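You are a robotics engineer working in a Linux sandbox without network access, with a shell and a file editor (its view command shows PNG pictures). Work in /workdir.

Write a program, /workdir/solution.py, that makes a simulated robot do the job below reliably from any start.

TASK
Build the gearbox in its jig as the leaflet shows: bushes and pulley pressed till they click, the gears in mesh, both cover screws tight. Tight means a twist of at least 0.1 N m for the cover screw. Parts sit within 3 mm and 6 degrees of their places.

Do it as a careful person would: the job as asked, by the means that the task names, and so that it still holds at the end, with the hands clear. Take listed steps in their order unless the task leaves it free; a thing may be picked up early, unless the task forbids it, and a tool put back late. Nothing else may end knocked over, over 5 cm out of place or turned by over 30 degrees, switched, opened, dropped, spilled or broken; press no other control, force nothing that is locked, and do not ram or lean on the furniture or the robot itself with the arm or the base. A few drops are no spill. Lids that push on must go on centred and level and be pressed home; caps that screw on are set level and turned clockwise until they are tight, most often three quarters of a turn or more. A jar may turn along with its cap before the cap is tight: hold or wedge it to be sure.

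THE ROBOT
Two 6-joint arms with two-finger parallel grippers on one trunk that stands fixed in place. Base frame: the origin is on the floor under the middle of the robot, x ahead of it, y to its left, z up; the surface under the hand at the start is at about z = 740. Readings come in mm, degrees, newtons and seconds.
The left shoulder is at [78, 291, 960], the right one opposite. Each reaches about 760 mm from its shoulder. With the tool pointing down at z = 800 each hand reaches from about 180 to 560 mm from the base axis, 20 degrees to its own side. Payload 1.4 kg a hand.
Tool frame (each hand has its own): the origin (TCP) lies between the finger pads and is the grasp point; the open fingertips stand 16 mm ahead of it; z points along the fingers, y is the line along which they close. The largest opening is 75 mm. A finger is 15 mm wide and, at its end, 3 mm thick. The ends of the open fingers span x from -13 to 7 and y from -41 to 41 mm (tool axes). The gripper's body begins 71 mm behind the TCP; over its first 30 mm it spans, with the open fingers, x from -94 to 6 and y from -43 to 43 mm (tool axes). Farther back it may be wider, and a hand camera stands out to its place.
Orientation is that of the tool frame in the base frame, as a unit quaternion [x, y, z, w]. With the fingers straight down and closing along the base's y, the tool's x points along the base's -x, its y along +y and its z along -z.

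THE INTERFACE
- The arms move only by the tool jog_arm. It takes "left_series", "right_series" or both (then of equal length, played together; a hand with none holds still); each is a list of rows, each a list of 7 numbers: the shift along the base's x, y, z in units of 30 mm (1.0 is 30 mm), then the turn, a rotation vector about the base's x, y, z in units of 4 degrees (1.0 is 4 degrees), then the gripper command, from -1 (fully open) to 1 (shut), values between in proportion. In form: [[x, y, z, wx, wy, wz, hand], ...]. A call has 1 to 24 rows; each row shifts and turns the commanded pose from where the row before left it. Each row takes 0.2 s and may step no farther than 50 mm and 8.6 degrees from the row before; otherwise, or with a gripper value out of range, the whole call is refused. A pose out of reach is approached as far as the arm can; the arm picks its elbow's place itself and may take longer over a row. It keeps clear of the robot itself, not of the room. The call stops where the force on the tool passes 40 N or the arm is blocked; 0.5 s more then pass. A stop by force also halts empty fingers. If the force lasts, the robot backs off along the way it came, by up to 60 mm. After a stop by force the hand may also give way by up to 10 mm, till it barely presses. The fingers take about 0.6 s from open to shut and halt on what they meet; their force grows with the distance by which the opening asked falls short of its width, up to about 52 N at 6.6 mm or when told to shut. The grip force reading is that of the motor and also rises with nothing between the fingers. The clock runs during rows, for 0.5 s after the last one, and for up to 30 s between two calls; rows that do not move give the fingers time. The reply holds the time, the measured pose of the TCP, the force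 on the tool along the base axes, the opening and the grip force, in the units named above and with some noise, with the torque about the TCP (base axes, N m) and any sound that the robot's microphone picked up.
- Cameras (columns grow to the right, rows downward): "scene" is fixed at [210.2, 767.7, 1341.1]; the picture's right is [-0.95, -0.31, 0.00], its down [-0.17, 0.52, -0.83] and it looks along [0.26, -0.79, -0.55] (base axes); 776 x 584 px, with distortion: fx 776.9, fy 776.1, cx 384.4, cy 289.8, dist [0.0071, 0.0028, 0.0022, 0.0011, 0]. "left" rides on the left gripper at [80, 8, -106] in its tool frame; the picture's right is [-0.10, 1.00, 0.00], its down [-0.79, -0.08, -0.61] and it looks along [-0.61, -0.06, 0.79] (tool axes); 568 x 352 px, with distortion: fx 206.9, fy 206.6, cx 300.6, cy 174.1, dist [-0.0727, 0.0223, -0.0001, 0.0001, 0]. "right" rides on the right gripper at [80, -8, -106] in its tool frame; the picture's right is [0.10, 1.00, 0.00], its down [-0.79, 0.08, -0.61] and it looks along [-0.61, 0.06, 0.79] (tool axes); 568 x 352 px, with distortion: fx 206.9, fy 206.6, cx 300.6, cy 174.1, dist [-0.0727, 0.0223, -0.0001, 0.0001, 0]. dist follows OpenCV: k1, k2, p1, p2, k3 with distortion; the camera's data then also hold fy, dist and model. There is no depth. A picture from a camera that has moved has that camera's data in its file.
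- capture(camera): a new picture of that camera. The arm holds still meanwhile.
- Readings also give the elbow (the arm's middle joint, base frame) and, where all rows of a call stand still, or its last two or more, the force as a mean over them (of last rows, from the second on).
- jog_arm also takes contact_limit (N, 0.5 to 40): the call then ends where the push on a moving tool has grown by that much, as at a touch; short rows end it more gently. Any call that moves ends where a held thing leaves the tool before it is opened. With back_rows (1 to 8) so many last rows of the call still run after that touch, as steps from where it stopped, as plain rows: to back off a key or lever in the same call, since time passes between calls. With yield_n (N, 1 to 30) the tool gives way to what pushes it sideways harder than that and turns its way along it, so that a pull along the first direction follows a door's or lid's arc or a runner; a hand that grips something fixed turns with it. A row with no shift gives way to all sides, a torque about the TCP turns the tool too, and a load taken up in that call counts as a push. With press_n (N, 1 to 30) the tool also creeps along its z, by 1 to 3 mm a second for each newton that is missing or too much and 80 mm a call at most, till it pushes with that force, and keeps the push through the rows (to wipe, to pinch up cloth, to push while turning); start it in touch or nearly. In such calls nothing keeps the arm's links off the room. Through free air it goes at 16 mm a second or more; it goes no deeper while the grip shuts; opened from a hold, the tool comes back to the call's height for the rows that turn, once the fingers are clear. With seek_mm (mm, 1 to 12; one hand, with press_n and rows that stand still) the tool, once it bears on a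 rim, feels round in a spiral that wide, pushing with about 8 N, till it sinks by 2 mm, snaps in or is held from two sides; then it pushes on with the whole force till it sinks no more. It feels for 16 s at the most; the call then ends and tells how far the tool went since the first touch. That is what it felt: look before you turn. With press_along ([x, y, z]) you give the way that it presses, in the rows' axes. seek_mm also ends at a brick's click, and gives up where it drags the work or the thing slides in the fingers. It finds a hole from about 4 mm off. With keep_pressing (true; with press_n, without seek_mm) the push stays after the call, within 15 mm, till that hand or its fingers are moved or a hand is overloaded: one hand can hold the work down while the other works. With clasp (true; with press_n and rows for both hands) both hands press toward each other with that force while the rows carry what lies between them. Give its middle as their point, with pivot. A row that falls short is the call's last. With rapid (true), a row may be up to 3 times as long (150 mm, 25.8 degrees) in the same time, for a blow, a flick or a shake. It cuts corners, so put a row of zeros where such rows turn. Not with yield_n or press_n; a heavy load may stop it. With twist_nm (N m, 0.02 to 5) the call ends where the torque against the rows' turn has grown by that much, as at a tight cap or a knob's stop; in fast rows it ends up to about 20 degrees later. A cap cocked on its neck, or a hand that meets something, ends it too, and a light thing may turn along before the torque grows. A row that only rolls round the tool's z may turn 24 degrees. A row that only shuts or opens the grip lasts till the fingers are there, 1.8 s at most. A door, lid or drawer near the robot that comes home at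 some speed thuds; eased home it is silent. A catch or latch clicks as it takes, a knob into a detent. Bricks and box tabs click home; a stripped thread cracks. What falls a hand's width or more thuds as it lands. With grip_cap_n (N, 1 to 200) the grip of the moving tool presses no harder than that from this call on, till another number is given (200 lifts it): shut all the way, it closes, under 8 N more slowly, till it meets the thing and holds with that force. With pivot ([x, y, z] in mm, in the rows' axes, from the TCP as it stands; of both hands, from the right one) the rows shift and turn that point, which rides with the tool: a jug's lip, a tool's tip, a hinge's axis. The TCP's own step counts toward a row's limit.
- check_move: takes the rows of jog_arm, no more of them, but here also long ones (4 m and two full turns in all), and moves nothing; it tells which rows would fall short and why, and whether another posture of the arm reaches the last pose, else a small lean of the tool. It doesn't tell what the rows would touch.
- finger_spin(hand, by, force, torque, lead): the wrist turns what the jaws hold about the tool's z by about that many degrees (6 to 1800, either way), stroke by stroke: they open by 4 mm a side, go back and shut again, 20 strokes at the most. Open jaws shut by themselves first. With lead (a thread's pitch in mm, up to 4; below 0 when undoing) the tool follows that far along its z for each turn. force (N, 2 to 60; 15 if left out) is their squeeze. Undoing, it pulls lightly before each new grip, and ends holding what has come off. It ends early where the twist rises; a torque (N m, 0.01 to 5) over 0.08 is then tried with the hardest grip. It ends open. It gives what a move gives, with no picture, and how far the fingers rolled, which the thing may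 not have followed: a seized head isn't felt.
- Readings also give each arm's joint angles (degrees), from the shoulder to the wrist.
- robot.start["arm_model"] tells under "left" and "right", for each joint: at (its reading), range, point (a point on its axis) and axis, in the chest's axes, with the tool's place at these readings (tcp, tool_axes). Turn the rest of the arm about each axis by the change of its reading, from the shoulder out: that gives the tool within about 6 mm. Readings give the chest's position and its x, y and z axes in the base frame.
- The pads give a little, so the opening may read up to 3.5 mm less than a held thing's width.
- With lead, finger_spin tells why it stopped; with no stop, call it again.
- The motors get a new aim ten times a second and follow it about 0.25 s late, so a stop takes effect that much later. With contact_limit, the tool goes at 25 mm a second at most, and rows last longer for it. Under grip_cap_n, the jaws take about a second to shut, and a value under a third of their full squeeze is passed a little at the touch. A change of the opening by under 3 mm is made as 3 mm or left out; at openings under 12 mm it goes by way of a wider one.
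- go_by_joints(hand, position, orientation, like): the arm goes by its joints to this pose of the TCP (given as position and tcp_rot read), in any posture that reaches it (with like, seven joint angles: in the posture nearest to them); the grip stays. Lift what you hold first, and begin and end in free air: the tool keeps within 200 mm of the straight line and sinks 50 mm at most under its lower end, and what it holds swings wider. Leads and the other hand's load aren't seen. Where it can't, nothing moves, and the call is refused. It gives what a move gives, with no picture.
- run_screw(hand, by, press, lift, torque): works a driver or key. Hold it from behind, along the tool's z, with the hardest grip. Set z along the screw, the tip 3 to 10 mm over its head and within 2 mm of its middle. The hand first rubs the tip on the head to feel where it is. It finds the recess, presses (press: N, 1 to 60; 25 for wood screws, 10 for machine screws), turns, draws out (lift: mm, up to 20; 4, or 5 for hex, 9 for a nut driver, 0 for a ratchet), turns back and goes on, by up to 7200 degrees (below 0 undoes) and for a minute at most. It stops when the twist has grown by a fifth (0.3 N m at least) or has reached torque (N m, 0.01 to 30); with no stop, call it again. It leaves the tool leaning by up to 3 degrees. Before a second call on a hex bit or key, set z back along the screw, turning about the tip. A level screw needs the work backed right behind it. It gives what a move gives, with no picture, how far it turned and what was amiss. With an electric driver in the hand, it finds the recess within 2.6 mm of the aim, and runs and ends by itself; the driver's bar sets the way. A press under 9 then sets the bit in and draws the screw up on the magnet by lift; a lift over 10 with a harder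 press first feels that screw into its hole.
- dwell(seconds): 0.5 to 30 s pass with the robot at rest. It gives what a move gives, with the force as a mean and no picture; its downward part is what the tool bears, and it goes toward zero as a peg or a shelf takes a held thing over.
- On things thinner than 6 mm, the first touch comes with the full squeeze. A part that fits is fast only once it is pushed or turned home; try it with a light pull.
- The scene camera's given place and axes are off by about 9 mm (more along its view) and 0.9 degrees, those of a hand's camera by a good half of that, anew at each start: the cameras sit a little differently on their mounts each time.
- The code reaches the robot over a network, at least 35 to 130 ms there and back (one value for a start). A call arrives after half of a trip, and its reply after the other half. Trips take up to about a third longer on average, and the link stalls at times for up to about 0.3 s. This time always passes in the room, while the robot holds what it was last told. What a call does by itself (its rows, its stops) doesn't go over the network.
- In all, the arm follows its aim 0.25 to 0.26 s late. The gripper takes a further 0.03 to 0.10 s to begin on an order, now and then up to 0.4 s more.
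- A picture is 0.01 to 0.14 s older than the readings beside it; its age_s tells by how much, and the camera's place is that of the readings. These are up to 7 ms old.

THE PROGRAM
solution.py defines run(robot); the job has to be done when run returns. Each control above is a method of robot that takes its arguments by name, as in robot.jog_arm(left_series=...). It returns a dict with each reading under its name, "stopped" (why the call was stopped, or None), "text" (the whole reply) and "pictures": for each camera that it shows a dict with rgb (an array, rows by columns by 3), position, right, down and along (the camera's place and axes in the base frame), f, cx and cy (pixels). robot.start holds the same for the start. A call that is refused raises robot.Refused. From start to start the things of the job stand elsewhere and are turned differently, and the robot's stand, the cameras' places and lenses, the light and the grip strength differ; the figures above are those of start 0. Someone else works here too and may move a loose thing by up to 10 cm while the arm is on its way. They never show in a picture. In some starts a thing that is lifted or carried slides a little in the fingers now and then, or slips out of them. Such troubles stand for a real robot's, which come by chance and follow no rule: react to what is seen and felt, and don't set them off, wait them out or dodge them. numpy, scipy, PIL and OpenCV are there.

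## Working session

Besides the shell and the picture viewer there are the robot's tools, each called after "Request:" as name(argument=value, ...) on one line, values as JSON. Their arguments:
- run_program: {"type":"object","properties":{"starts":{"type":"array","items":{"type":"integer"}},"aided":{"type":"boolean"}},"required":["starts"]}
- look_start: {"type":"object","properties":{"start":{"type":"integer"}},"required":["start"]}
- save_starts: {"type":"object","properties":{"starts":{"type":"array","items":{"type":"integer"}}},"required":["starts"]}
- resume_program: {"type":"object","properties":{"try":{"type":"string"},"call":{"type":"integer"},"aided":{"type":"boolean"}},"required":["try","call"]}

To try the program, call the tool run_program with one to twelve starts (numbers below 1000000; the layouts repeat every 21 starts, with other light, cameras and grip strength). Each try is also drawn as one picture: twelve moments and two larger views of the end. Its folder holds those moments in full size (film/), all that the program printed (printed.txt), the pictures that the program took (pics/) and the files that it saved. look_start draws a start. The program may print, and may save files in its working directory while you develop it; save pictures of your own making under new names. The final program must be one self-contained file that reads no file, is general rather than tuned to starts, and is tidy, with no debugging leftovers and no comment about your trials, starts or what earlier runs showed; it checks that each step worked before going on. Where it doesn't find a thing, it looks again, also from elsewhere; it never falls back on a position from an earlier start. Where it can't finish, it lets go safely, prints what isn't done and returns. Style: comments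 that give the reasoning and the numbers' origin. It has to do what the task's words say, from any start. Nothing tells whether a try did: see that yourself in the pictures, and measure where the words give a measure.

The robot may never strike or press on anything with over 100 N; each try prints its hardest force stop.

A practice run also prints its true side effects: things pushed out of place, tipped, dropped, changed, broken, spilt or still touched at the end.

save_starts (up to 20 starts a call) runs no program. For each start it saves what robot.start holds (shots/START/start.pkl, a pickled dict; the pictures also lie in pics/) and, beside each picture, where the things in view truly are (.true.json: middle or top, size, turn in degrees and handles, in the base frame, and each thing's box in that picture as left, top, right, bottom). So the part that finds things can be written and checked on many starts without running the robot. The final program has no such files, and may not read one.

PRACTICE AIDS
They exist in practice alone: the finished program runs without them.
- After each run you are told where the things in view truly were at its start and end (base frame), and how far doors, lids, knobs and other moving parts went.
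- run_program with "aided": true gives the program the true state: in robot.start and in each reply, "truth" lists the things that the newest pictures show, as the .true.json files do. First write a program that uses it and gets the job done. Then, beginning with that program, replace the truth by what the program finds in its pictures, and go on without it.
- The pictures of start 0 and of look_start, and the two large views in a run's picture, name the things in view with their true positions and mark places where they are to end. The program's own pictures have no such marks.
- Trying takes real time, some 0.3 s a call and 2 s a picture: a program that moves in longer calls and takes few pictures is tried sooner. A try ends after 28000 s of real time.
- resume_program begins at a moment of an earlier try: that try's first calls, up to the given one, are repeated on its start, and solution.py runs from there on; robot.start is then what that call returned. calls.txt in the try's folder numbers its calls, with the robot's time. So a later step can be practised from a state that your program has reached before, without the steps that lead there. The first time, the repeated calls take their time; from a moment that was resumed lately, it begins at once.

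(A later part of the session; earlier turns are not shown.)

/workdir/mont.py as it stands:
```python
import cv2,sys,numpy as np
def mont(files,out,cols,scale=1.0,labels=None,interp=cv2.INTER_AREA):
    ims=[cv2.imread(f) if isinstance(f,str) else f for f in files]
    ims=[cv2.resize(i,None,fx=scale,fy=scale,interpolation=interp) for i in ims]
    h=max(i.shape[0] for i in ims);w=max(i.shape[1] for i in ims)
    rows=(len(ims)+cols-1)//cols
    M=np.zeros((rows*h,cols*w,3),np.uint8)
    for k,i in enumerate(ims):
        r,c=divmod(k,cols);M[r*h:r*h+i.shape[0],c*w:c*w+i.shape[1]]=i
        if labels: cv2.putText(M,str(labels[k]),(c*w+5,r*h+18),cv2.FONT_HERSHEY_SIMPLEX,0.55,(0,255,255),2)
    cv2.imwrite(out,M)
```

Request:
run_program(starts=[0], aided=true)

```text
start 0: the program ran to its end; ended at 27 s after 29 calls; force stops 0; side effects: none; picture: runs/005_start0/film.png
truly, at the start (base frame, mm): gearbox case middle [391.0, 157.0, 753.0], turned -94.0 degrees; stepped shaft middle [380.0, -160.0, 774.0], turned -90.0 degrees; short shaft middle [415.0, -160.0, 767.0], turned -90.0 degrees; black shaft middle [450.0, -160.0, 777.0], turned -90.0 degrees; brass pinion middle [394.0, -211.0, 753.0], turned 7.0 degrees; cream double gear middle [415.0, 25.0, 753.0], turned 174.0 degrees; gear spacer middle [403.0, -34.0, 744.0], turned 98.0 degrees; blue gear middle [612.0, -216.0, 748.0], turned -130.0 degrees; gearbox cover middle [556.0, 287.0, 751.0], turned 40.0 degrees; flanged bush middle [338.0, -68.0, 747.0], turned -143.0 degrees; flanged bush middle [347.0, 279.0, 747.0], turned 52.0 degrees; flanged bush middle [534.0, -105.0, 747.0], turned -109.0 degrees; cover screw middle [457.0, 132.0, 744.0], turned 156.0 degrees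; cover screw middle [626.0, 36.0, 744.0], turned -154.0 degrees; red pulley middle [584.0, 177.0, 747.0], turned 82.0 degrees; long socket screw middle [384.0, -272.0, 806.0], turned -90.0 degrees
truly, at the end (base frame, mm): gearbox case middle [391.0, 157.0, 753.0], turned -94.0 degrees; stepped shaft middle [380.0, -160.0, 774.0], turned -90.0 degrees; black shaft middle [450.0, -160.0, 777.0], turned -90.0 degrees; brass pinion middle [394.0, -211.0, 753.0], turned 7.0 degrees; cream double gear middle [415.0, 25.0, 753.0], turned 174.0 degrees; gear spacer middle [403.0, -34.0, 744.0], turned 98.0 degrees; blue gear middle [612.0, -216.0, 748.0], turned -130.0 degrees; gearbox cover middle [556.0, 287.0, 751.0], turned 40.0 degrees; flanged bush middle [338.0, -68.0, 747.0], turned -143.0 degrees; flanged bush middle [347.0, 279.0, 747.0], turned 52.0 degrees; flanged bush middle [534.0, -105.0, 747.0], turned -109.0 degrees; cover screw middle [457.0, 132.0, 744.0], turned 156.0 degrees; cover screw middle [626.0, 36.0, 744.0], turned -154.0 degrees; red pulley middle [584.0, 177.0, 747.0], turned 82.0 degrees; red cross screwdriver middle [599.0, -110.0, 797.0], turned -90.0 degrees; blue hex key middle [476.0, -272.0, 797.0], turned -90.0 degrees
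/workdir/runs/005_start0 ['.link', 'solution.py', 'printed.txt', 'pics']
go left [400, 160, 900] err [ 1.2 -1.5  2.1] [ 0.  -0.3  0.2] [-2.0, 0.2, 0.3] None [] 2.0 1.12
cap left 0.43
taken dict_keys(['stopped', 'text', 'taken', 'truth', 'pictures'])
go left [440, 60, 860] err [ 1.4 -0.6  0.9] [-0.5 -0.2  0.2] [-3.4, 2.8, -0.2] None [] 3.8 1.01
cap left 0.5
go left [530, 40, 830] err [-2.7  2.  -5.9] [0.5 0.6 0.3] [0.0, -1.5, -0.1] None [] 5.6 1.01
cap left 0.67
cap scene 0.69
go left [530, 40, 790] err [-4.6  1.8 -5.8] [0.7 0.9 0.1] [1.3, 0.1, -0.6] None [] 6.8 0.7
cap left 0.36
go left [530, 40, 790] err [-4.1  0.9 -3. ] [0.2 0.4 0. ] [0.3, 0.8, -0.3] None [] 8.9 1.09
cap left 0.37
go left [540, 270, 800] err [1.5 1.8 2.8] [-0.2 -0.6 -0.5] [1.2, 0.3, -0.4] None [] 11.3 1.54
cap left 0.56
go left [400, 160, 800] err [-3.   2.3 -1. ] [ 0.3  0.6 -0.2] [1.4, -0.3, -0.1] None [] 13.3 1.13
cap left 0.41
go left [455, 130, 775] err [-1.2  3.1  2.1] [-0.1  0.1  0.2] [-4.6, 2.4, 1.1] None [] 14.9 0.92
cap left 0.44
go left [415, 25, 790] err [-1.4  0.8  0. ] [-0.3 -0.4  0.1] [-1.8, 1.7, -0.6] None [] 16.5 1.03
cap left 0.66
go left [575, 175, 780] err [-0.7  0.4  2.4] [ 0.1 -0.1 -0.2] [-2.7, 0.1, -0.6] None [] 19.0 1.32
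cap left 0.46
go left [400, 250, 900] err [-0.7  1.9 -1.4] [-0.3 -0.2 -0.2] [3.0, -0.6, -0.2] None [] 21.4 1.29
go right [340, -68, 790] err [ 0.6 -3.9  5.1] [-0.   0.1 -0.2] [1.9, 1.7, -1.3] None [] 23.7 1.12
cap right 0.67
go right [420, -150, 850] err [2.  1.6 2.8] [ 0.3 -0.6  0.1] [-1.6, -0.7, -0.2] None [] 25.6 0.99
cap right 0.43
go right [540, -110, 880] err [-1.5  1.6  0.2] [ 0.  0. -0.] [0.9, 1.0, 0.2] None [] 27.4 1.04
cap right 0.4
right hand would fall short: row 1 (row 1: the arm can't take that pose from this posture; short by 180.0 mm and 0.0 degrees; no clear posture reaches the last pose from here)
```

```bash
cd /workdir; ls runs/005_start0/pics; python3 -c "
from mont import *
import glob
f=[x for x in sorted(glob.glob('runs/005_start0/pics/*.png')) if 'scene' not in x and '000_' not in x]
mont(f[:6],'v/a.png',2,1.7,[x[-13:] for x in f],cv2.INTER_CUBIC)
mont(f[6:12],'v/b.png',2,1.7,[x[-13:] for x in f[6:]],cv2.INTER_CUBIC)
"
```

```text
000_left.json
000_left.png
000_right.json
000_right.png
000_scene.json
000_scene.png
002_left.json
002_left.png
004_left.json
004_left.png
007_left.json
007_left.png
008_scene.json
008_scene.png
010_left.json
010_left.png
012_left.json
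012_left.png
015_left.json
015_left.png
017_left.json
017_left.png
019_left.json
019_left.png
022_left.json
022_left.png
024_left.json
024_left.png
028_right.json
028_right.png
030_right.json
030_right.png
032_right.json
032_right.png
```

View /workdir/v/a.png

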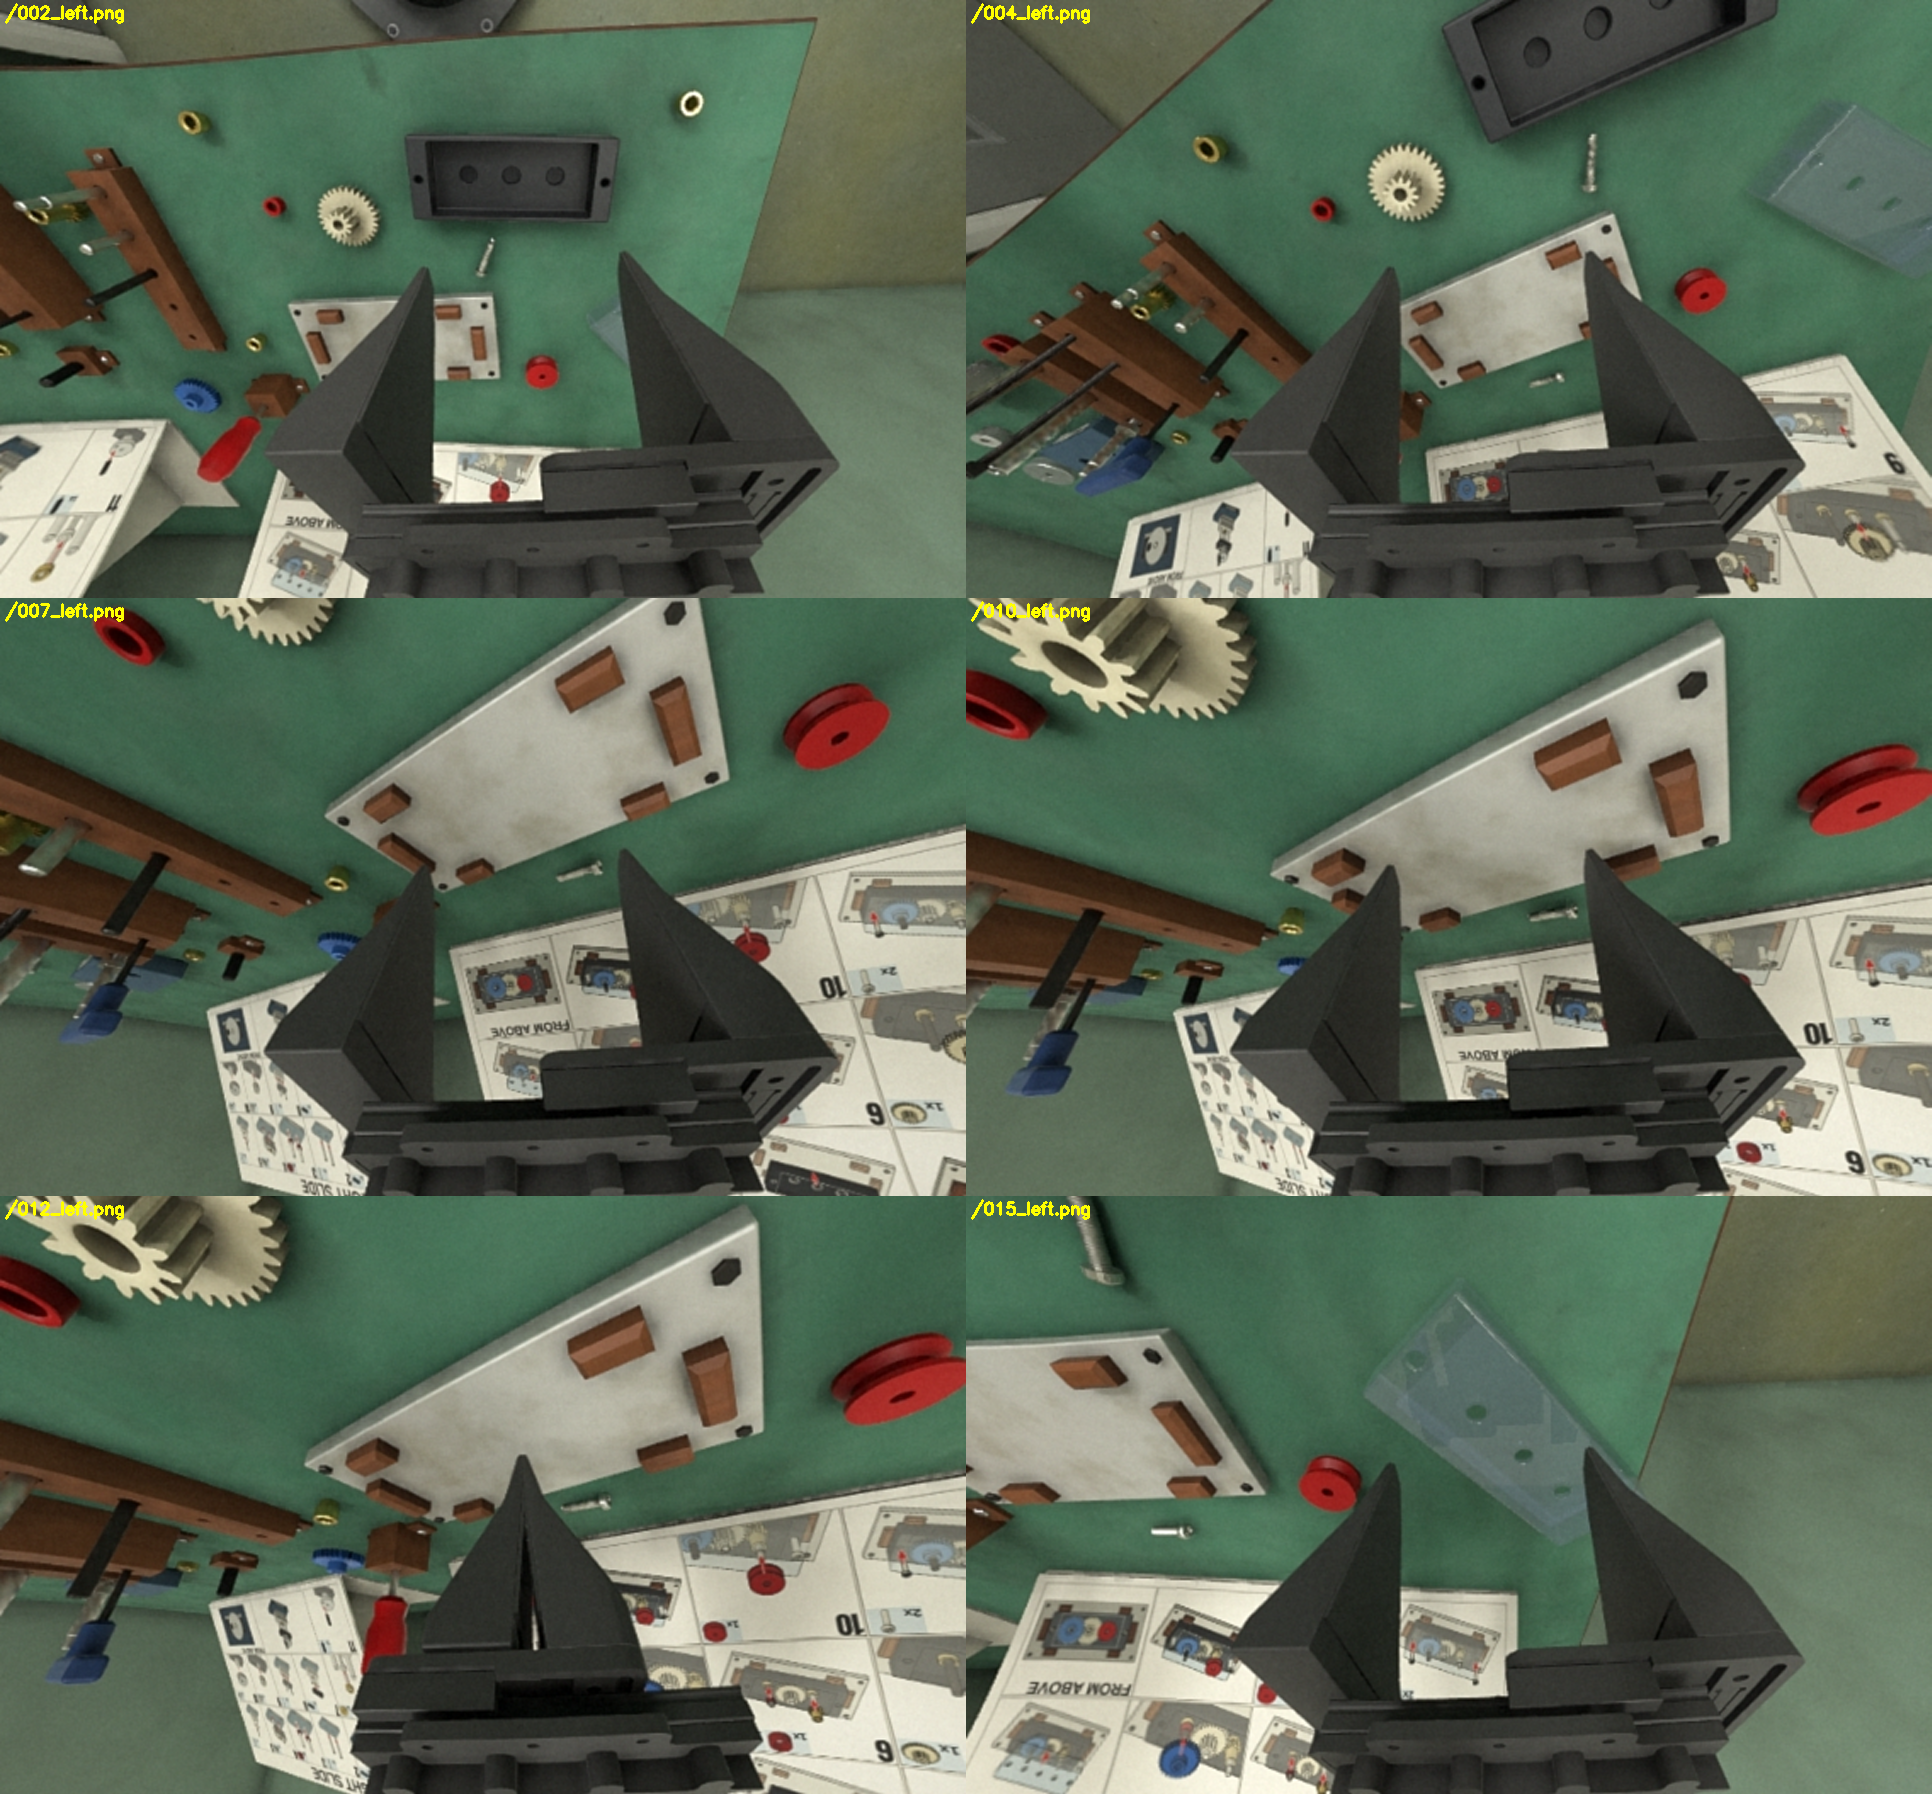

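View /workdir/v/b.png

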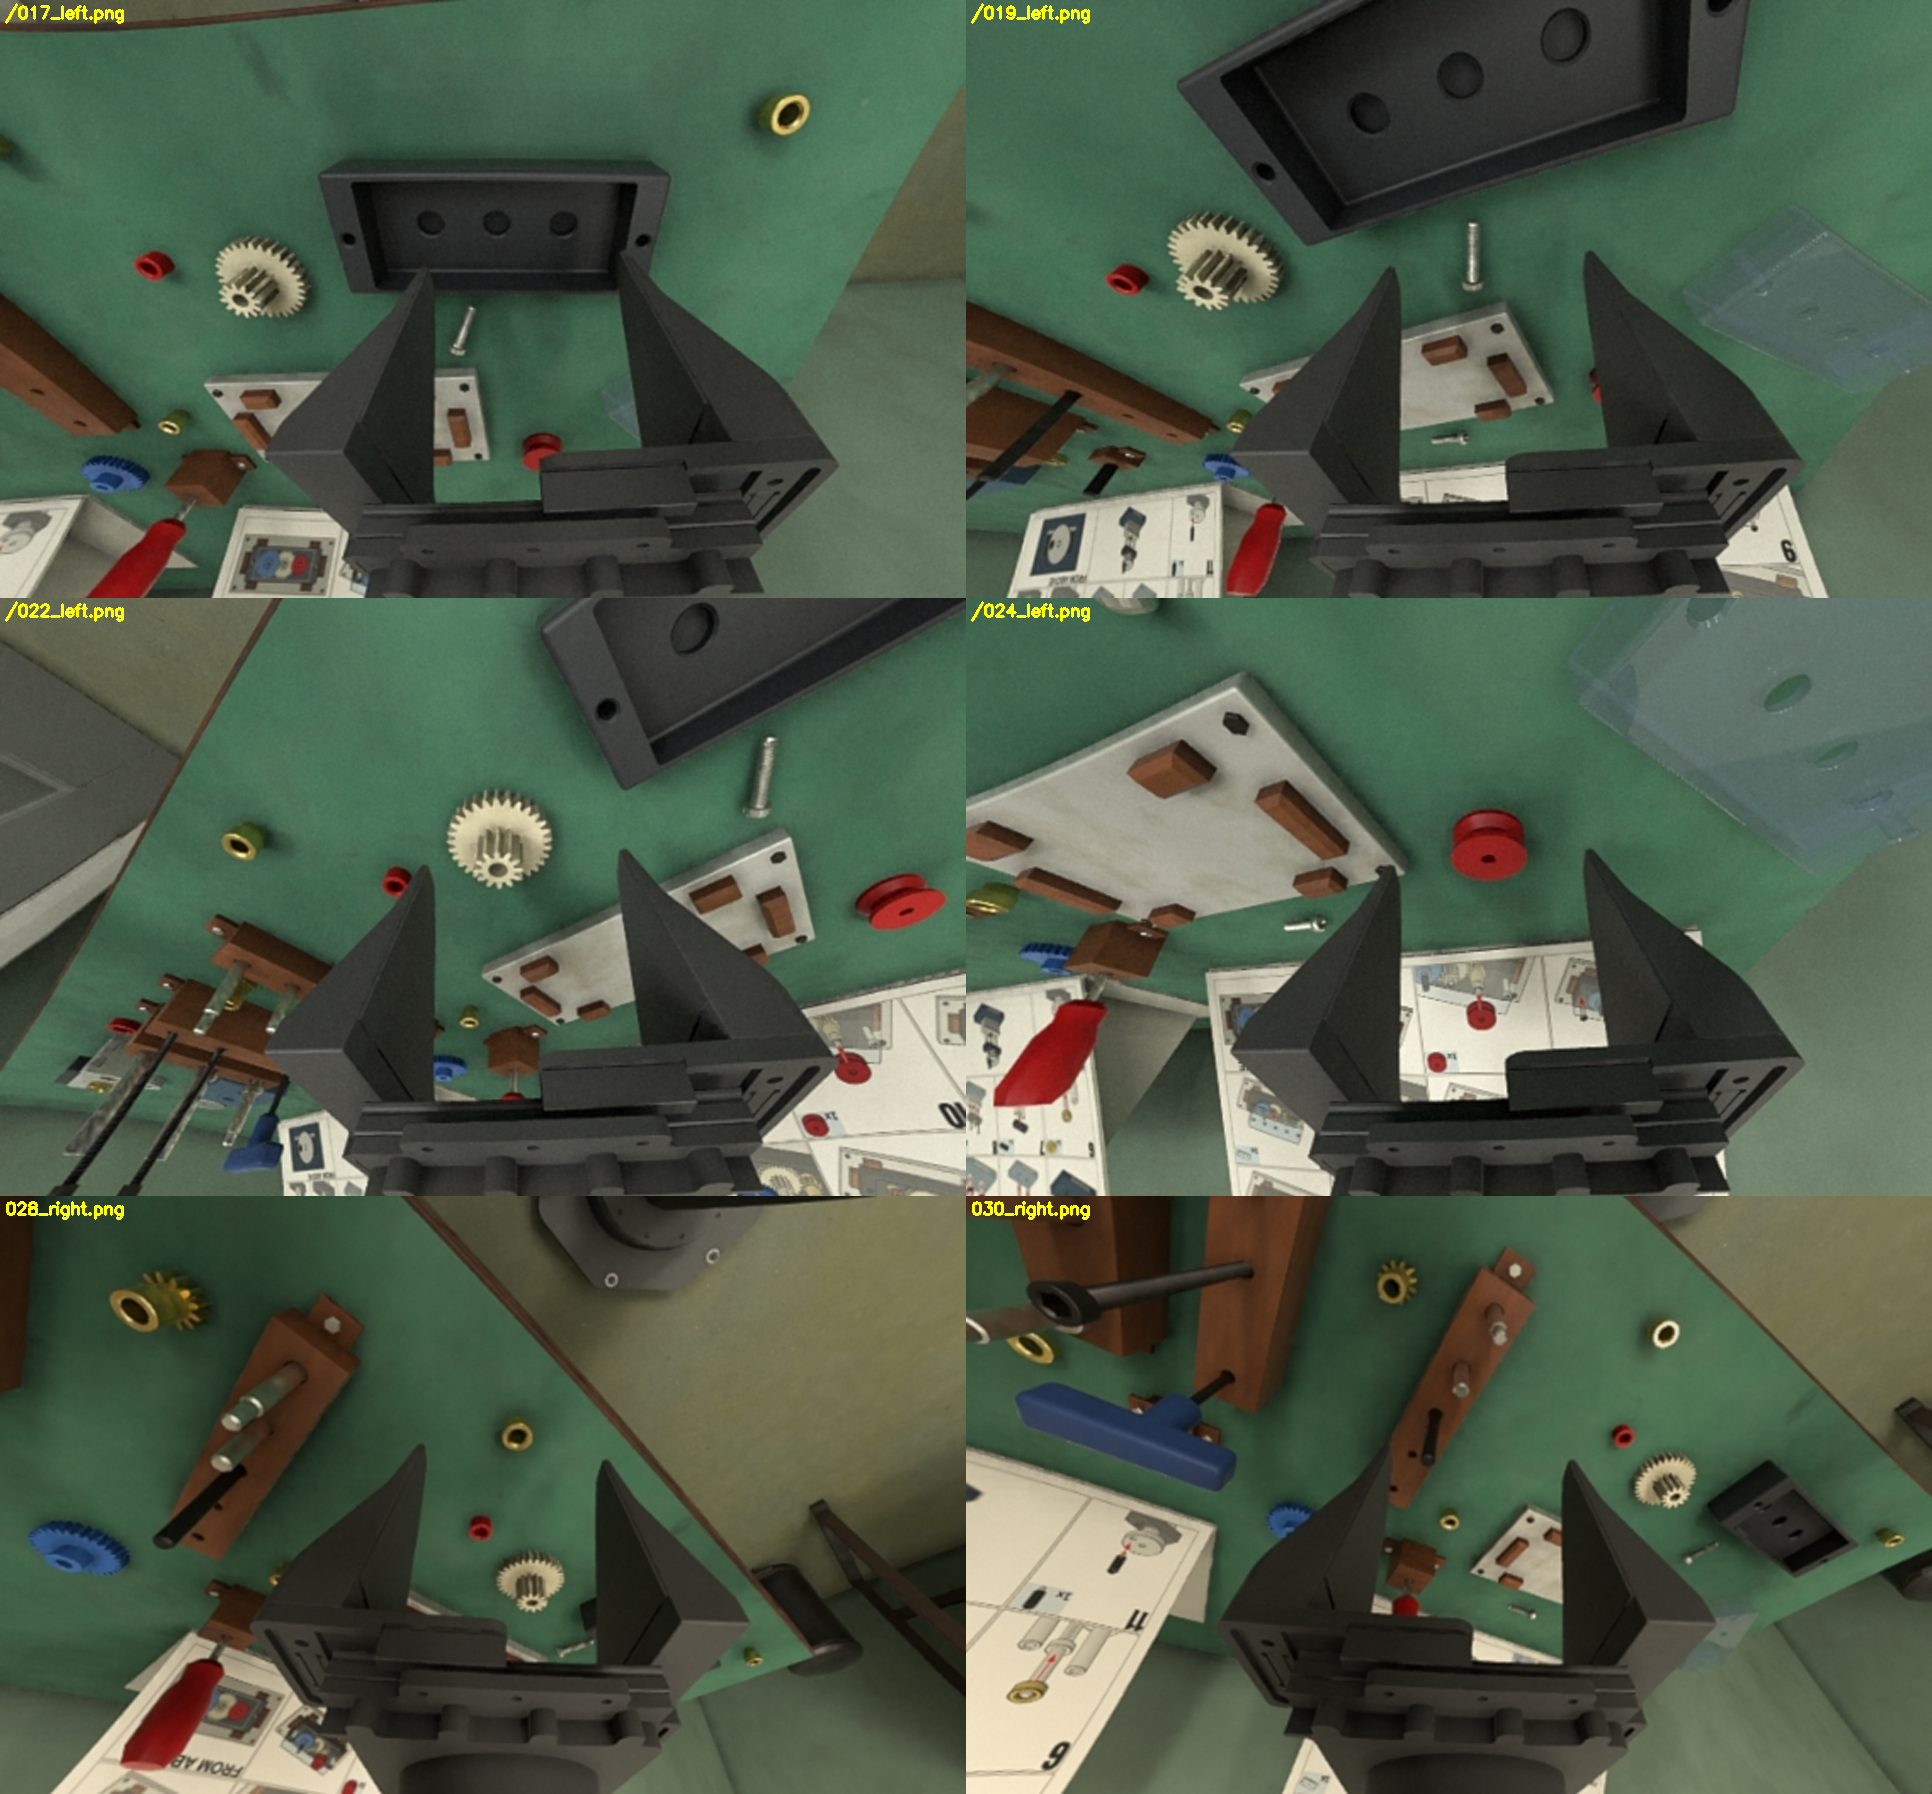

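```bash
cd /workdir
cat > dev.py <<'E'
import numpy as np, pickle, time, sys
sys.path.insert(0,'/workdir')
from scipy.spatial.transform import Rotation as Rot
def ori(yaw,pitch):
    return (Rot.from_euler('z',yaw,degrees=True)*Rot.from_euler('y',180-pitch,degrees=True))
class Dev:
    def __init__(s,robot):
        s.r=robot; st=robot.start; s.log=[('start',st)]; s.last=st
        s.cmd={k:[np.array(st[k+'_position'],float),Rot.from_quat(st[k+'_tcp_rot'])] for k in('left','right')}
        s.g={'left':-1,'right':-1}
    def go(s,side,p,R,g=None,step=30,hold=1,quiet=False,**kw):
        if g is not None: s.g[side]=g
        g=s.g[side]
        p0,R0=s.cmd[side]; d=np.array(p,float)-p0; w=(R*R0.inv()).as_rotvec(degrees=True)
        n=int(max(1,np.ceil(np.linalg.norm(d)/step),np.ceil(np.linalg.norm(w)/6)))
        rows=[list(d/n/30)+list(w/n/4)+[g]]*n+[[0]*6+[g]]*hold
        while rows:
            r=s.r.jog_arm(**{side+'_series':rows[:24]},**kw); rows=rows[24:]
        s.cmd[side]=[np.array(p,float),R]
        extra=[l for l in r['text'].split('\n') if 'reach' in l or 'sound' in l.lower()]
        if not quiet or extra or r['stopped']: print('go',side,np.round(p,1),'err',(np.array(r[side+'_position'])-p).round(1),(Rot.from_quat(r[side+'_tcp_rot'])*R.inv()).as_rotvec(degrees=True).round(1),r[side+'_force'],r['stopped'],extra)
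        r=dict(r); r['cmd']=(side,np.array(p,float),R.as_quat()); r.pop('truth',None)
        s.last=r; s.log.append(('go',r)); return r
    def cam_at(s,side,c,yaw,pitch,**kw):
        R=ori(yaw,pitch); return s.go(side,np.array(c,float)-R.apply([80,8 if side=='left' else -8,-106]),R,**kw)
    def cap(s,c,tag=''):
        r=s.r.capture(camera=c); s.log.append(('cap',dict(tag=tag,cam=c,pic=r['pictures'][c],read=s.last,truth=r.get('truth')))); return r
    def save(s): pickle.dump(s.log,open('log.pkl','wb'))
E
cat > solution.py <<'E'
import sys; sys.path.insert(0,'/workdir')
from dev import *
def run(robot):
    D=Dev(robot)
    def close(side,tag,xy,yaw,pitch,dist,z,up=60):
        c=np.array([xy[0]-dist*np.cos(np.radians(yaw)),xy[1]-dist*np.sin(np.radians(yaw)),z])
        D.cam_at(side,c+[0,0,up],yaw,pitch,quiet=True,hold=0); D.cam_at(side,c,yaw,pitch,quiet=True); D.cap(side,tag); D.cam_at(side,c+[0,0,up],yaw,pitch,quiet=True,hold=0)
    D.go('left',[400,250,880],ori(0,30))
    close('left','bush',(347,279),0,50,32,772)
    close('left','bush',(347,279),0,30,15,815)
    close('left','screw',(457,132),-70,35,20,812)
    close('left','case',(391,157),-20,10,10,860)
    close('left','case',(391,157),-20,35,75,840)
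    close('left','pulley',(584,177),-70,50,48,778)
    close('left','cover',(556,287),-10,10,20,860)
    close('left','cover',(556,287),-40,45,70,790)
    close('left','cream',(415,25),-40,40,45,800)
    close('left','jig',(540,30),-10,15,45,880)
    close('left','jig',(540,30),-70,35,110,830)
    D.go('left',[400,250,900],ori(0,0))
    D.go('right',[300,-200,950],ori(20,20))
    close('right','spacer',(403,-34),20,45,25,790,up=110)
    close('right','pinion',(394,-211),0,30,30,835,up=90)
    close('right','shafts',(400,-160),50,45,55,830,up=100)
    close('right','blue',(612,-216),20,35,45,850,up=90)
    close('right','jig',(540,30),30,20,60,870,up=80)
    # fingers from the side
    D.go('right',[330,-150,950],ori(60,50))
    D.go('left',[400,20,900],ori(0,0))
    D.cam_at('right',[400,-150,930],90,70); D.cap('right','finger')
    D.go('left',[400,20,900],ori(0,0),g=1,hold=4); D.cap('right','finger'); D.cap('left','shut')
    D.go('left',[400,20,900],ori(-60,0)); D.cap('right','finger')
    D.go('left',[400,20,900],ori(60,0)); D.cap('right','finger')
    for g in [0.8,0.6,0.2,-0.2,-0.6,-1]:
        r=D.go('left',[400,20,900],ori(60,0),g=g,hold=3,quiet=True); print(g,r['left_opening'],r['left_grasp_force']); D.cap('left','open')
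    D.go('right',[300,-250,950],ori(0,0))
    # small steps
    p=np.array([530,40,830.]);R=ori(-30,30)
    D.go('left',p,R)
    for ax in range(3):
        for d in [1]*8+[-1]*16+[1]*8:
            p[ax]+=d; r=D.go('left',p,R,hold=0,quiet=True); print(ax,p[ax],r['left_position'],r['left_joint angles'],r['left_force'],r['time_s'])
    D.save()
E
```

```text
(no output)
```

Request:
run_program(starts=[0], aided=true)

```text
start 0: the program ran to its end; ended at 186 s after 188 calls; force stops 2, the hardest at 80 N; side effects: slide key was pushed out of place; picture: runs/006_start0/film.png
truly, at the start (base frame, mm): gearbox case middle [391.0, 157.0, 753.0], turned -94.0 degrees; stepped shaft middle [380.0, -160.0, 774.0], turned -90.0 degrees; short shaft middle [415.0, -160.0, 767.0], turned -90.0 degrees; black shaft middle [450.0, -160.0, 777.0], turned -90.0 degrees; brass pinion middle [394.0, -211.0, 753.0], turned 7.0 degrees; cream double gear middle [415.0, 25.0, 753.0], turned 174.0 degrees; gear spacer middle [403.0, -34.0, 744.0], turned 98.0 degrees; blue gear middle [612.0, -216.0, 748.0], turned -130.0 degrees; gearbox cover middle [556.0, 287.0, 751.0], turned 40.0 degrees; flanged bush middle [338.0, -68.0, 747.0], turned -143.0 degrees; flanged bush middle [347.0, 279.0, 747.0], turned 52.0 degrees; flanged bush middle [534.0, -105.0, 747.0], turned -109.0 degrees; cover screw middle [457.0, 132.0, 744.0], turned 156.0 degrees; cover screw middle [626.0, 36.0, 744.0], turned -154.0 degrees; red pulley middle [584.0, 177.0, 747.0], turned 82.0 degrees; long socket screw middle [384.0, -272.0, 806.0], turned -90.0 degrees
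truly, at the end (base frame, mm): gearbox case middle [391.0, 157.0, 753.0], turned -94.0 degrees; stepped shaft middle [380.0, -160.0, 774.0], turned -90.0 degrees; short shaft middle [415.0, -160.0, 767.0], turned -90.0 degrees; black shaft middle [450.0, -160.0, 777.0], turned -90.0 degrees; brass pinion middle [394.0, -211.0, 753.0], turned 7.0 degrees; cream double gear middle [415.0, 25.0, 753.0], turned 174.0 degrees; gear spacer middle [403.0, -34.0, 744.0], turned 98.0 degrees; blue gear middle [612.0, -216.0, 748.0], turned -130.0 degrees; gearbox cover middle [556.0, 287.0, 751.0], turned 40.0 degrees; flanged bush middle [338.0, -68.0, 747.0], turned -143.0 degrees; flanged bush middle [347.0, 279.0, 747.0], turned 52.0 degrees; flanged bush middle [534.0, -105.0, 747.0], turned -109.0 degrees; cover screw middle [457.0, 132.0, 744.0], turned 156.0 degrees; cover screw middle [626.0, 36.0, 744.0], turned -154.0 degrees; red pulley middle [584.0, 177.0, 747.0], turned 82.0 degrees; red cross screwdriver middle [600.0, -110.0, 797.0], turned -90.0 degrees
.1, -0.5, -0.7] 166.8
2 837.0 [490.5, -34.6, 847.6] [35.3, 38.2, 0.0, 94.6, 1.9, 76.5, -19.6] [-0.6, -1.0, -0.7] 167.5
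2 838.0 [490.1, -34.0, 847.1] [35.2, 38.2, 0.0, 94.5, 2.2, 76.5, -19.6] [-1.2, 0.7, -0.6] 168.3
2 837.0 [490.4, -33.9, 847.5] [35.2, 38.2, 0.0, 94.5, 2.2, 76.5, -19.6] [1.4, 0.4, -2.0] 169.0
2 836.0 [490.1, -34.1, 846.9] [35.2, 38.2, 0.0, 94.6, 2.2, 76.5, -19.6] [0.4, 0.0, 0.1] 169.8
2 835.0 [490.1, -34.1, 847.0] [35.2, 38.2, 0.0, 94.6, 2.2, 76.5, -19.6] [-1.4, -0.4, 0.0] 170.5
2 834.0 [490.2, -34.4, 847.1] [35.3, 38.2, 0.0, 94.6, 2.0, 76.5, -19.6] [2.7, -2.7, -0.7] 171.3
2 833.0 [489.5, -34.3, 846.5] [35.3, 38.2, 0.0, 94.7, 1.9, 76.5, -19.5] [0.5, -0.2, 0.4] 172.0
2 832.0 [489.8, -34.3, 846.4] [35.3, 38.2, 0.0, 94.7, 1.9, 76.5, -19.6] [0.2, -0.5, -0.4] 172.8
2 831.0 [490.4, -34.5, 847.1] [35.3, 38.2, 0.0, 94.7, 1.6, 76.5, -19.5] [0.6, -0.3, 1.5] 173.6
2 830.0 [490.1, -35.3, 845.4] [35.4, 38.4, 0.0, 94.7, 1.5, 76.5, -19.5] [1.6, -1.4, -2.1] 174.3
2 829.0 [490.6, -34.8, 845.3] [35.3, 38.5, 0.0, 94.8, 1.3, 76.5, -19.5] [-0.9, 0.7, 0.7] 175.1
2 828.0 [490.9, -35.0, 845.5] [35.3, 38.5, 0.0, 94.8, 1.1, 76.5, -19.6] [-0.7, -0.3, 0.4] 175.8
2 827.0 [491.0, -35.1, 844.5] [35.3, 38.6, 0.0, 94.8, 1.1, 76.5, -19.6] [-0.7, 0.9, 0.5] 176.6
2 826.0 [490.9, -36.3, 844.1] [35.4, 38.6, 0.0, 95.0, 0.6, 76.5, -19.5] [3.8, -2.2, 0.3] 177.4
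2 825.0 [490.9, -35.0, 841.9] [35.3, 38.8, 0.0, 95.1, 0.6, 76.5, -19.5] [-0.1, -0.2, -0.1] 178.2
2 824.0 [491.2, -34.9, 841.8] [35.3, 38.8, 0.0, 95.2, 0.3, 76.5, -19.6] [-0.3, 0.2, 0.9] 178.9
2 823.0 [491.1, -35.1, 841.6] [35.3, 38.8, 0.0, 95.3, 0.2, 76.5, -19.5] [0.0, 0.0, 0.0] 179.7
2 822.0 [491.1, -34.3, 840.5] [35.2, 38.9, 0.0, 95.5, 0.0, 76.5, -19.6] [-1.5, 1.3, 0.7] 180.4
2 823.0 [490.1, -35.2, 840.9] [35.3, 38.8, 0.0, 95.5, 0.0, 76.5, -19.5] [-1.1, 0.1, 0.8] 181.2
2 824.0 [490.2, -35.0, 840.9] [35.3, 38.8, 0.0, 95.5, 0.0, 76.5, -19.6] [-0.8, 0.8, 0.6] 181.9
2 825.0 [490.2, -35.0, 840.9] [35.3, 38.8, 0.0, 95.5, 0.0, 76.5, -19.5] [-0.7, -0.3, 0.5] 182.7
2 826.0 [489.9, -35.3, 841.4] [35.4, 38.7, 0.0, 95.5, 0.1, 76.5, -19.6] [1.0, -0.3, -0.3] 183.4
2 827.0 [490.4, -34.4, 841.2] [35.3, 38.8, 0.0, 95.5, 0.1, 76.5, -19.6] [-0.8, 0.3, 0.6] 184.2
2 828.0 [489.8, -35.3, 841.2] [35.4, 38.8, 0.0, 95.2, 0.6, 76.5, -19.5] [0.7, 1.0, 0.2] 184.9
2 829.0 [490.4, -34.5, 841.5] [35.3, 38.8, 0.0, 95.2, 0.6, 76.5, -19.6] [0.2, 0.3, 0.2] 185.7
2 830.0 [491.3, -35.2, 843.2] [35.3, 38.8, 0.0, 94.8, 0.9, 76.5, -19.6] [-0.4, 0.8, 0.2] 186.5
```

```bash
cd /workdir; grep -v '^[012] ' runs/006_start0/printed.txt | cut -c1-330; grep '^0 ' runs/006_start0/printed.txt | cut -c1-100 | head -34; ls runs/006_start0/pics | grep png | tr '\n' ' '
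```

```text
go left [400 250 880] err [ 1.7 -1.6  5.1] [ 0.1 -0.1 -0.1] [1.7, -1.1, 0.9] None []
go left [630.6 265.7 829.5] err [ -2.8 -62.9   8.9] [ -9.5 -13.5 -21.1] [0.6, 0.0, 0.9] None ["left hand out of reach, approached as far as the arm can: row 8 (row 8: the arm can't take that pose from this posture; short by 5.0 mm and 2.0 degrees)"]
go left [630.6 265.7 769.5] err [-17.3 -62.1  15.5] [ -9.9  -9.7 -20.8] [7.1, -1.5, -0.8] stopped in row 3 (left hand): the force on the tool passed its limit at 80 N (the readings are from after the stop); the commanded pose is now the measured one []
go left [597.4  11.8 858.3] err [-38.2 -75.   25.4] [-10.7 -17.8 -28.4] [-3.6, 2.3, -0.2] None ['left hand out of reach, approached as far as the arm can: row 6 (row 6: the arm is stretched; short by 10.0 mm and 3.0 degrees)']
go left [400 250 900] err [-38.6 -73.8  14.7] [-14.1 -17.7 -25.6] [0.5, 0.4, -0.3] None []
go right [ 300 -200  950] err [ 0.8 -1.8 -1.5] [-0.3  0.1 -0. ] [0.7, -0.4, -0.1] None []
go right [ 486.3 -203.   783.2] err [ 4.6  0.7 43. ] [-0.  -1.1  0.1] [0.6, 0.3, 0.6] stopped in row 4 (right hand): the force on the tool passed its limit at 40 N (the readings are from after the stop); the commanded pose is now the measured one []
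go right [ 685.7 -180.7  899.1] err [-41.2  15.6  39.4] [ 1.1 -1.   5.2] [-1.3, -0.7, -0.3] None ["right hand out of reach, approached as far as the arm can: row 8 (row 8: the arm can't take that pose from this posture; short by 14.0 mm and 2.0 degrees)"]
go right [ 685.7 -180.7  899.1] err [-36.7  16.2  39.7] [ 1.2 -1.9  5.1] [-0.7, -1.6, -0.3] None ["right hand out of reach, approached as far as the arm can: row 3 (row 3: the arm can't take that pose from this posture; short by 6.0 mm and 0.0 degrees)"]
go right [580.5  62.6 877.8] err [  49.2 -184.9   59.1] [  7.6 -13.2  -2.7] [2.5, 0.2, 0.2] None ["right hand out of reach, approached as far as the arm can: row 2 (row 2: the arm can't take that pose from this posture; short by 10.0 mm and 1.0 degrees)"]
go right [ 330 -150  950] err [  46.  -181.8   54.3] [13.2 -5.8 -2.5] [-1.2, 2.5, -2.2] None []
go left [400  20 900] err [-36.  -73.7  20. ] [-14.5 -17.9 -25.7] [-1.0, 1.9, -0.5] None []
go right [392.  -23.  968.9] err [  20.3 -231.5   49.1] [  7.1   2.9 -13.9] [0.0, 0.1, -0.5] None ['right hand out of reach, approached as far as the arm can: row 4 (row 4: joint 4 at its end (1 is at the shoulder); short by 5.0 mm and 2.0 degrees)']
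go left [400  20 900] err [-35.7 -73.9  20.4] [-14.5 -18.  -25.7] [1.2, -0.4, 0.0] None []
go left [400  20 900] err [-38.3 -75.4  16.9] [-22.5   3.1 -25.4] [-0.7, 0.4, -0.6] None []
go left [400  20 900] err [-39.  -73.9  15.6] [  7.6 -21.1 -25.8] [-1.0, 2.2, -0.5] None []
0.8 8.1 0.1
0.6 14.9 0.1
0.2 30.1 0.0
-0.2 45.0 0.1
-0.6 60.1 0.1
-1 75.0 0.1
go right [ 300 -250  950] err [  24.9 -228.1   45.8] [-12.   -7.5  -7. ] [-0.9, -0.5, -0.2] None []
go left [530.  40. 830.] err [-41.5 -73.5  14.2] [ -8.3 -15.5 -28.7] [-1.6, 0.5, -0.2] None []
0 531.0 [489.1, -34.1, 845.0] [35.3, 38.1, 0.0, 95.6, 0.7, 76.7, -19.4] [-2.2, 0.9, -0.6] 114.6
0 532.0 [489.5, -33.6, 845.0] [35.3, 38.1, 0.0, 95.6, 0.7, 76.6, -19.4] [-1.4, 0.4, -0.1] 115.4
0 533.0 [492.1, -34.7, 844.9] [35.2, 38.5, 0.0, 95.0, 0.7, 76.6, -19.5] [-4.6, 0.6, -0.5] 116.2
0 534.0 [493.8, -35.4, 845.2] [35.2, 38.7, 0.0, 94.6, 0.7, 76.6, -19.5] [-0.9, 0.5, -0.8] 116.9
0 535.0 [495.6, -35.1, 845.6] [35.0, 38.9, 0.0, 94.3, 0.7, 76.5, -19.6] [-1.6, 0.3, 0.0] 117.7
0 536.0 [496.7, -35.4, 845.4] [35.0, 39.1, 0.0, 93.9, 0.9, 76.5, -19.6] [-3.3, 1.8, 0.5] 118.4
0 537.0 [496.6, -35.5, 845.6] [35.0, 39.1, 0.0, 94.0, 0.9, 76.5, -19.6] [-1.4, 0.4, 0.4] 119.2
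0 538.0 [497.9, -34.2, 845.7] [34.8, 39.2, 0.0, 93.7, 1.1, 76.3, -19.7] [-1.1, 0.5, 0.2] 119.9
0 537.0 [497.8, -34.5, 846.2] [34.8, 39.2, 0.0, 93.6, 1.2, 76.3, -19.7] [-1.4, 0.5, 0.3] 120.7
0 536.0 [497.4, -35.1, 846.1] [34.9, 39.2, 0.0, 93.6, 1.2, 76.3, -19.7] [-0.5, 1.2, 0.6] 121.4
0 535.0 [497.1, -35.2, 846.1] [34.9, 39.2, 0.0, 93.7, 1.2, 76.3, -19.7] [0.9, 0.0, 0.2] 122.2
0 534.0 [496.4, -35.6, 845.6] [35.0, 39.2, 0.0, 93.7, 1.2, 76.4, -19.7] [1.9, -1.2, -0.4] 122.9
0 533.0 [495.2, -34.8, 843.9] [35.0, 39.2, 0.0, 94.0, 1.2, 76.3, -19.7] [1.3, -0.8, 0.2] 123.7
0 532.0 [492.9, -33.9, 841.7] [35.1, 39.2, 0.0, 94.5, 1.1, 76.4, -19.7] [-1.5, 2.2, 1.4] 124.4
0 531.0 [492.7, -33.8, 841.8] [35.1, 39.1, 0.0, 94.5, 1.1, 76.4, -19.7] [1.7, -0.1, -0.8] 125.2
0 530.0 [491.5, -33.3, 841.0] [35.0, 39.0, 0.0, 94.9, 1.0, 76.4, -19.7] [1.3, -0.1, -0.6] 126.0
0 529.0 [490.1, -33.3, 840.8] [35.2, 38.8, 0.0, 95.2, 0.8, 76.4, -19.6] [2.9, -1.9, -0.4] 126.7
0 528.0 [489.6, -32.9, 840.2] [35.2, 38.7, 0.0, 95.4, 0.7, 76.4, -19.7] [1.7, -1.6, 0.7] 127.5
0 527.0 [487.6, -32.9, 841.0] [35.3, 38.3, 0.0, 95.9, 0.7, 76.4, -19.6] [0.0, -1.3, 0.5] 128.2
0 526.0 [487.6, -32.9, 840.9] [35.3, 38.3, 0.0, 95.9, 0.7, 76.4, -19.6] [0.7, 0.1, -1.2] 129.0
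0 525.0 [486.6, -32.9, 841.0] [35.3, 38.1, 0.0, 96.2, 0.5, 76.4, -19.6] [1.0, -0.2, -0.5] 129.7
0 524.0 [485.3, -33.0, 840.7] [35.4, 38.0, 0.0, 96.6, 0.2, 76.5, -19.6] [1.3, -0.6, 1.1] 130.5
0 523.0 [483.4, -33.3, 840.6] [35.6, 37.8, 0.0, 97.0, 0.1, 76.5, -19.5] [1.2, -0.9, -0.7] 131.2
0 522.0 [483.1, -32.8, 839.9] [35.6, 37.8, 0.0, 97.1, 0.0, 76.5, -19.5] [1.2, -0.6, -0.9] 132.0
0 523.0 [483.0, -32.5, 839.1] [35.6, 37.8, 0.0, 97.3, -0.1, 76.5, -19.5] [0.9, 0.3, -1.2] 132.7
0 524.0 [483.4, -32.0, 839.2] [35.5, 37.8, 0.0, 97.3, -0.2, 76.5, -19.5] [-0.6, 0.2, -0.4] 133.5
0 525.0 [486.1, -32.2, 842.1] [35.3, 37.8, 0.0, 96.6, 0.3, 76.4, -19.6] [-3.1, 1.7, 0.5] 134.3
0 526.0 [486.1, -33.4, 843.4] [35.4, 37.8, 0.0, 96.4, 0.3, 76.5, -19.6] [-0.7, -0.5, 0.4] 135.1
0 527.0 [487.1, -34.2, 844.6] [35.5, 37.8, 0.0, 96.1, 0.4, 76.5, -19.5] [-2.2, 1.5, -0.4] 135.8
0 528.0 [487.6, -33.7, 844.8] [35.4, 37.8, 0.0, 96.2, 0.4, 76.5, -19.6] [-0.1, 0.7, 0.5] 136.6
0 529.0 [489.6, -34.6, 845.9] [35.3, 38.0, 0.0, 95.6, 0.5, 76.4, -19.6] [-1.1, -0.1, -0.2] 137.4
0 530.0 [490.4, -34.8, 846.1] [35.3, 38.1, 0.0, 95.4, 0.6, 76.4, -19.6] [-2.1, 0.9, -0.2] 138.1
000_left.png 000_right.png 000_scene.png 004_left.png 009_left.png 014_left.png 019_left.png 023_left.png 028_left.png 033_left.png 037_left.png 042_left.png 047_left.png 052_left.png 060_right.png 064_right.png 069_right.png 074_right.png 079_right.png 085_right.png 088_right.png 089_left.png 091_right.png 094_right.png 096_left.png 098_left.png 100_left.png 103_left.png 105_left.png 107_left.png 
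```

```bash
cd /workdir; python3 -c "
from mont import *
import glob
f=[x for x in sorted(glob.glob('runs/006_start0/pics/*.png')) if 'scene' not in x and '000_' not in x]
mont(f[:12],'v/a.png',3,1.15,[x[-13:] for x in f],cv2.INTER_CUBIC)
mont(f[12:21],'v/b.png',3,1.15,[x[-13:] for x in f[12:]],cv2.INTER_CUBIC)
"
```

```text
(no output)
```

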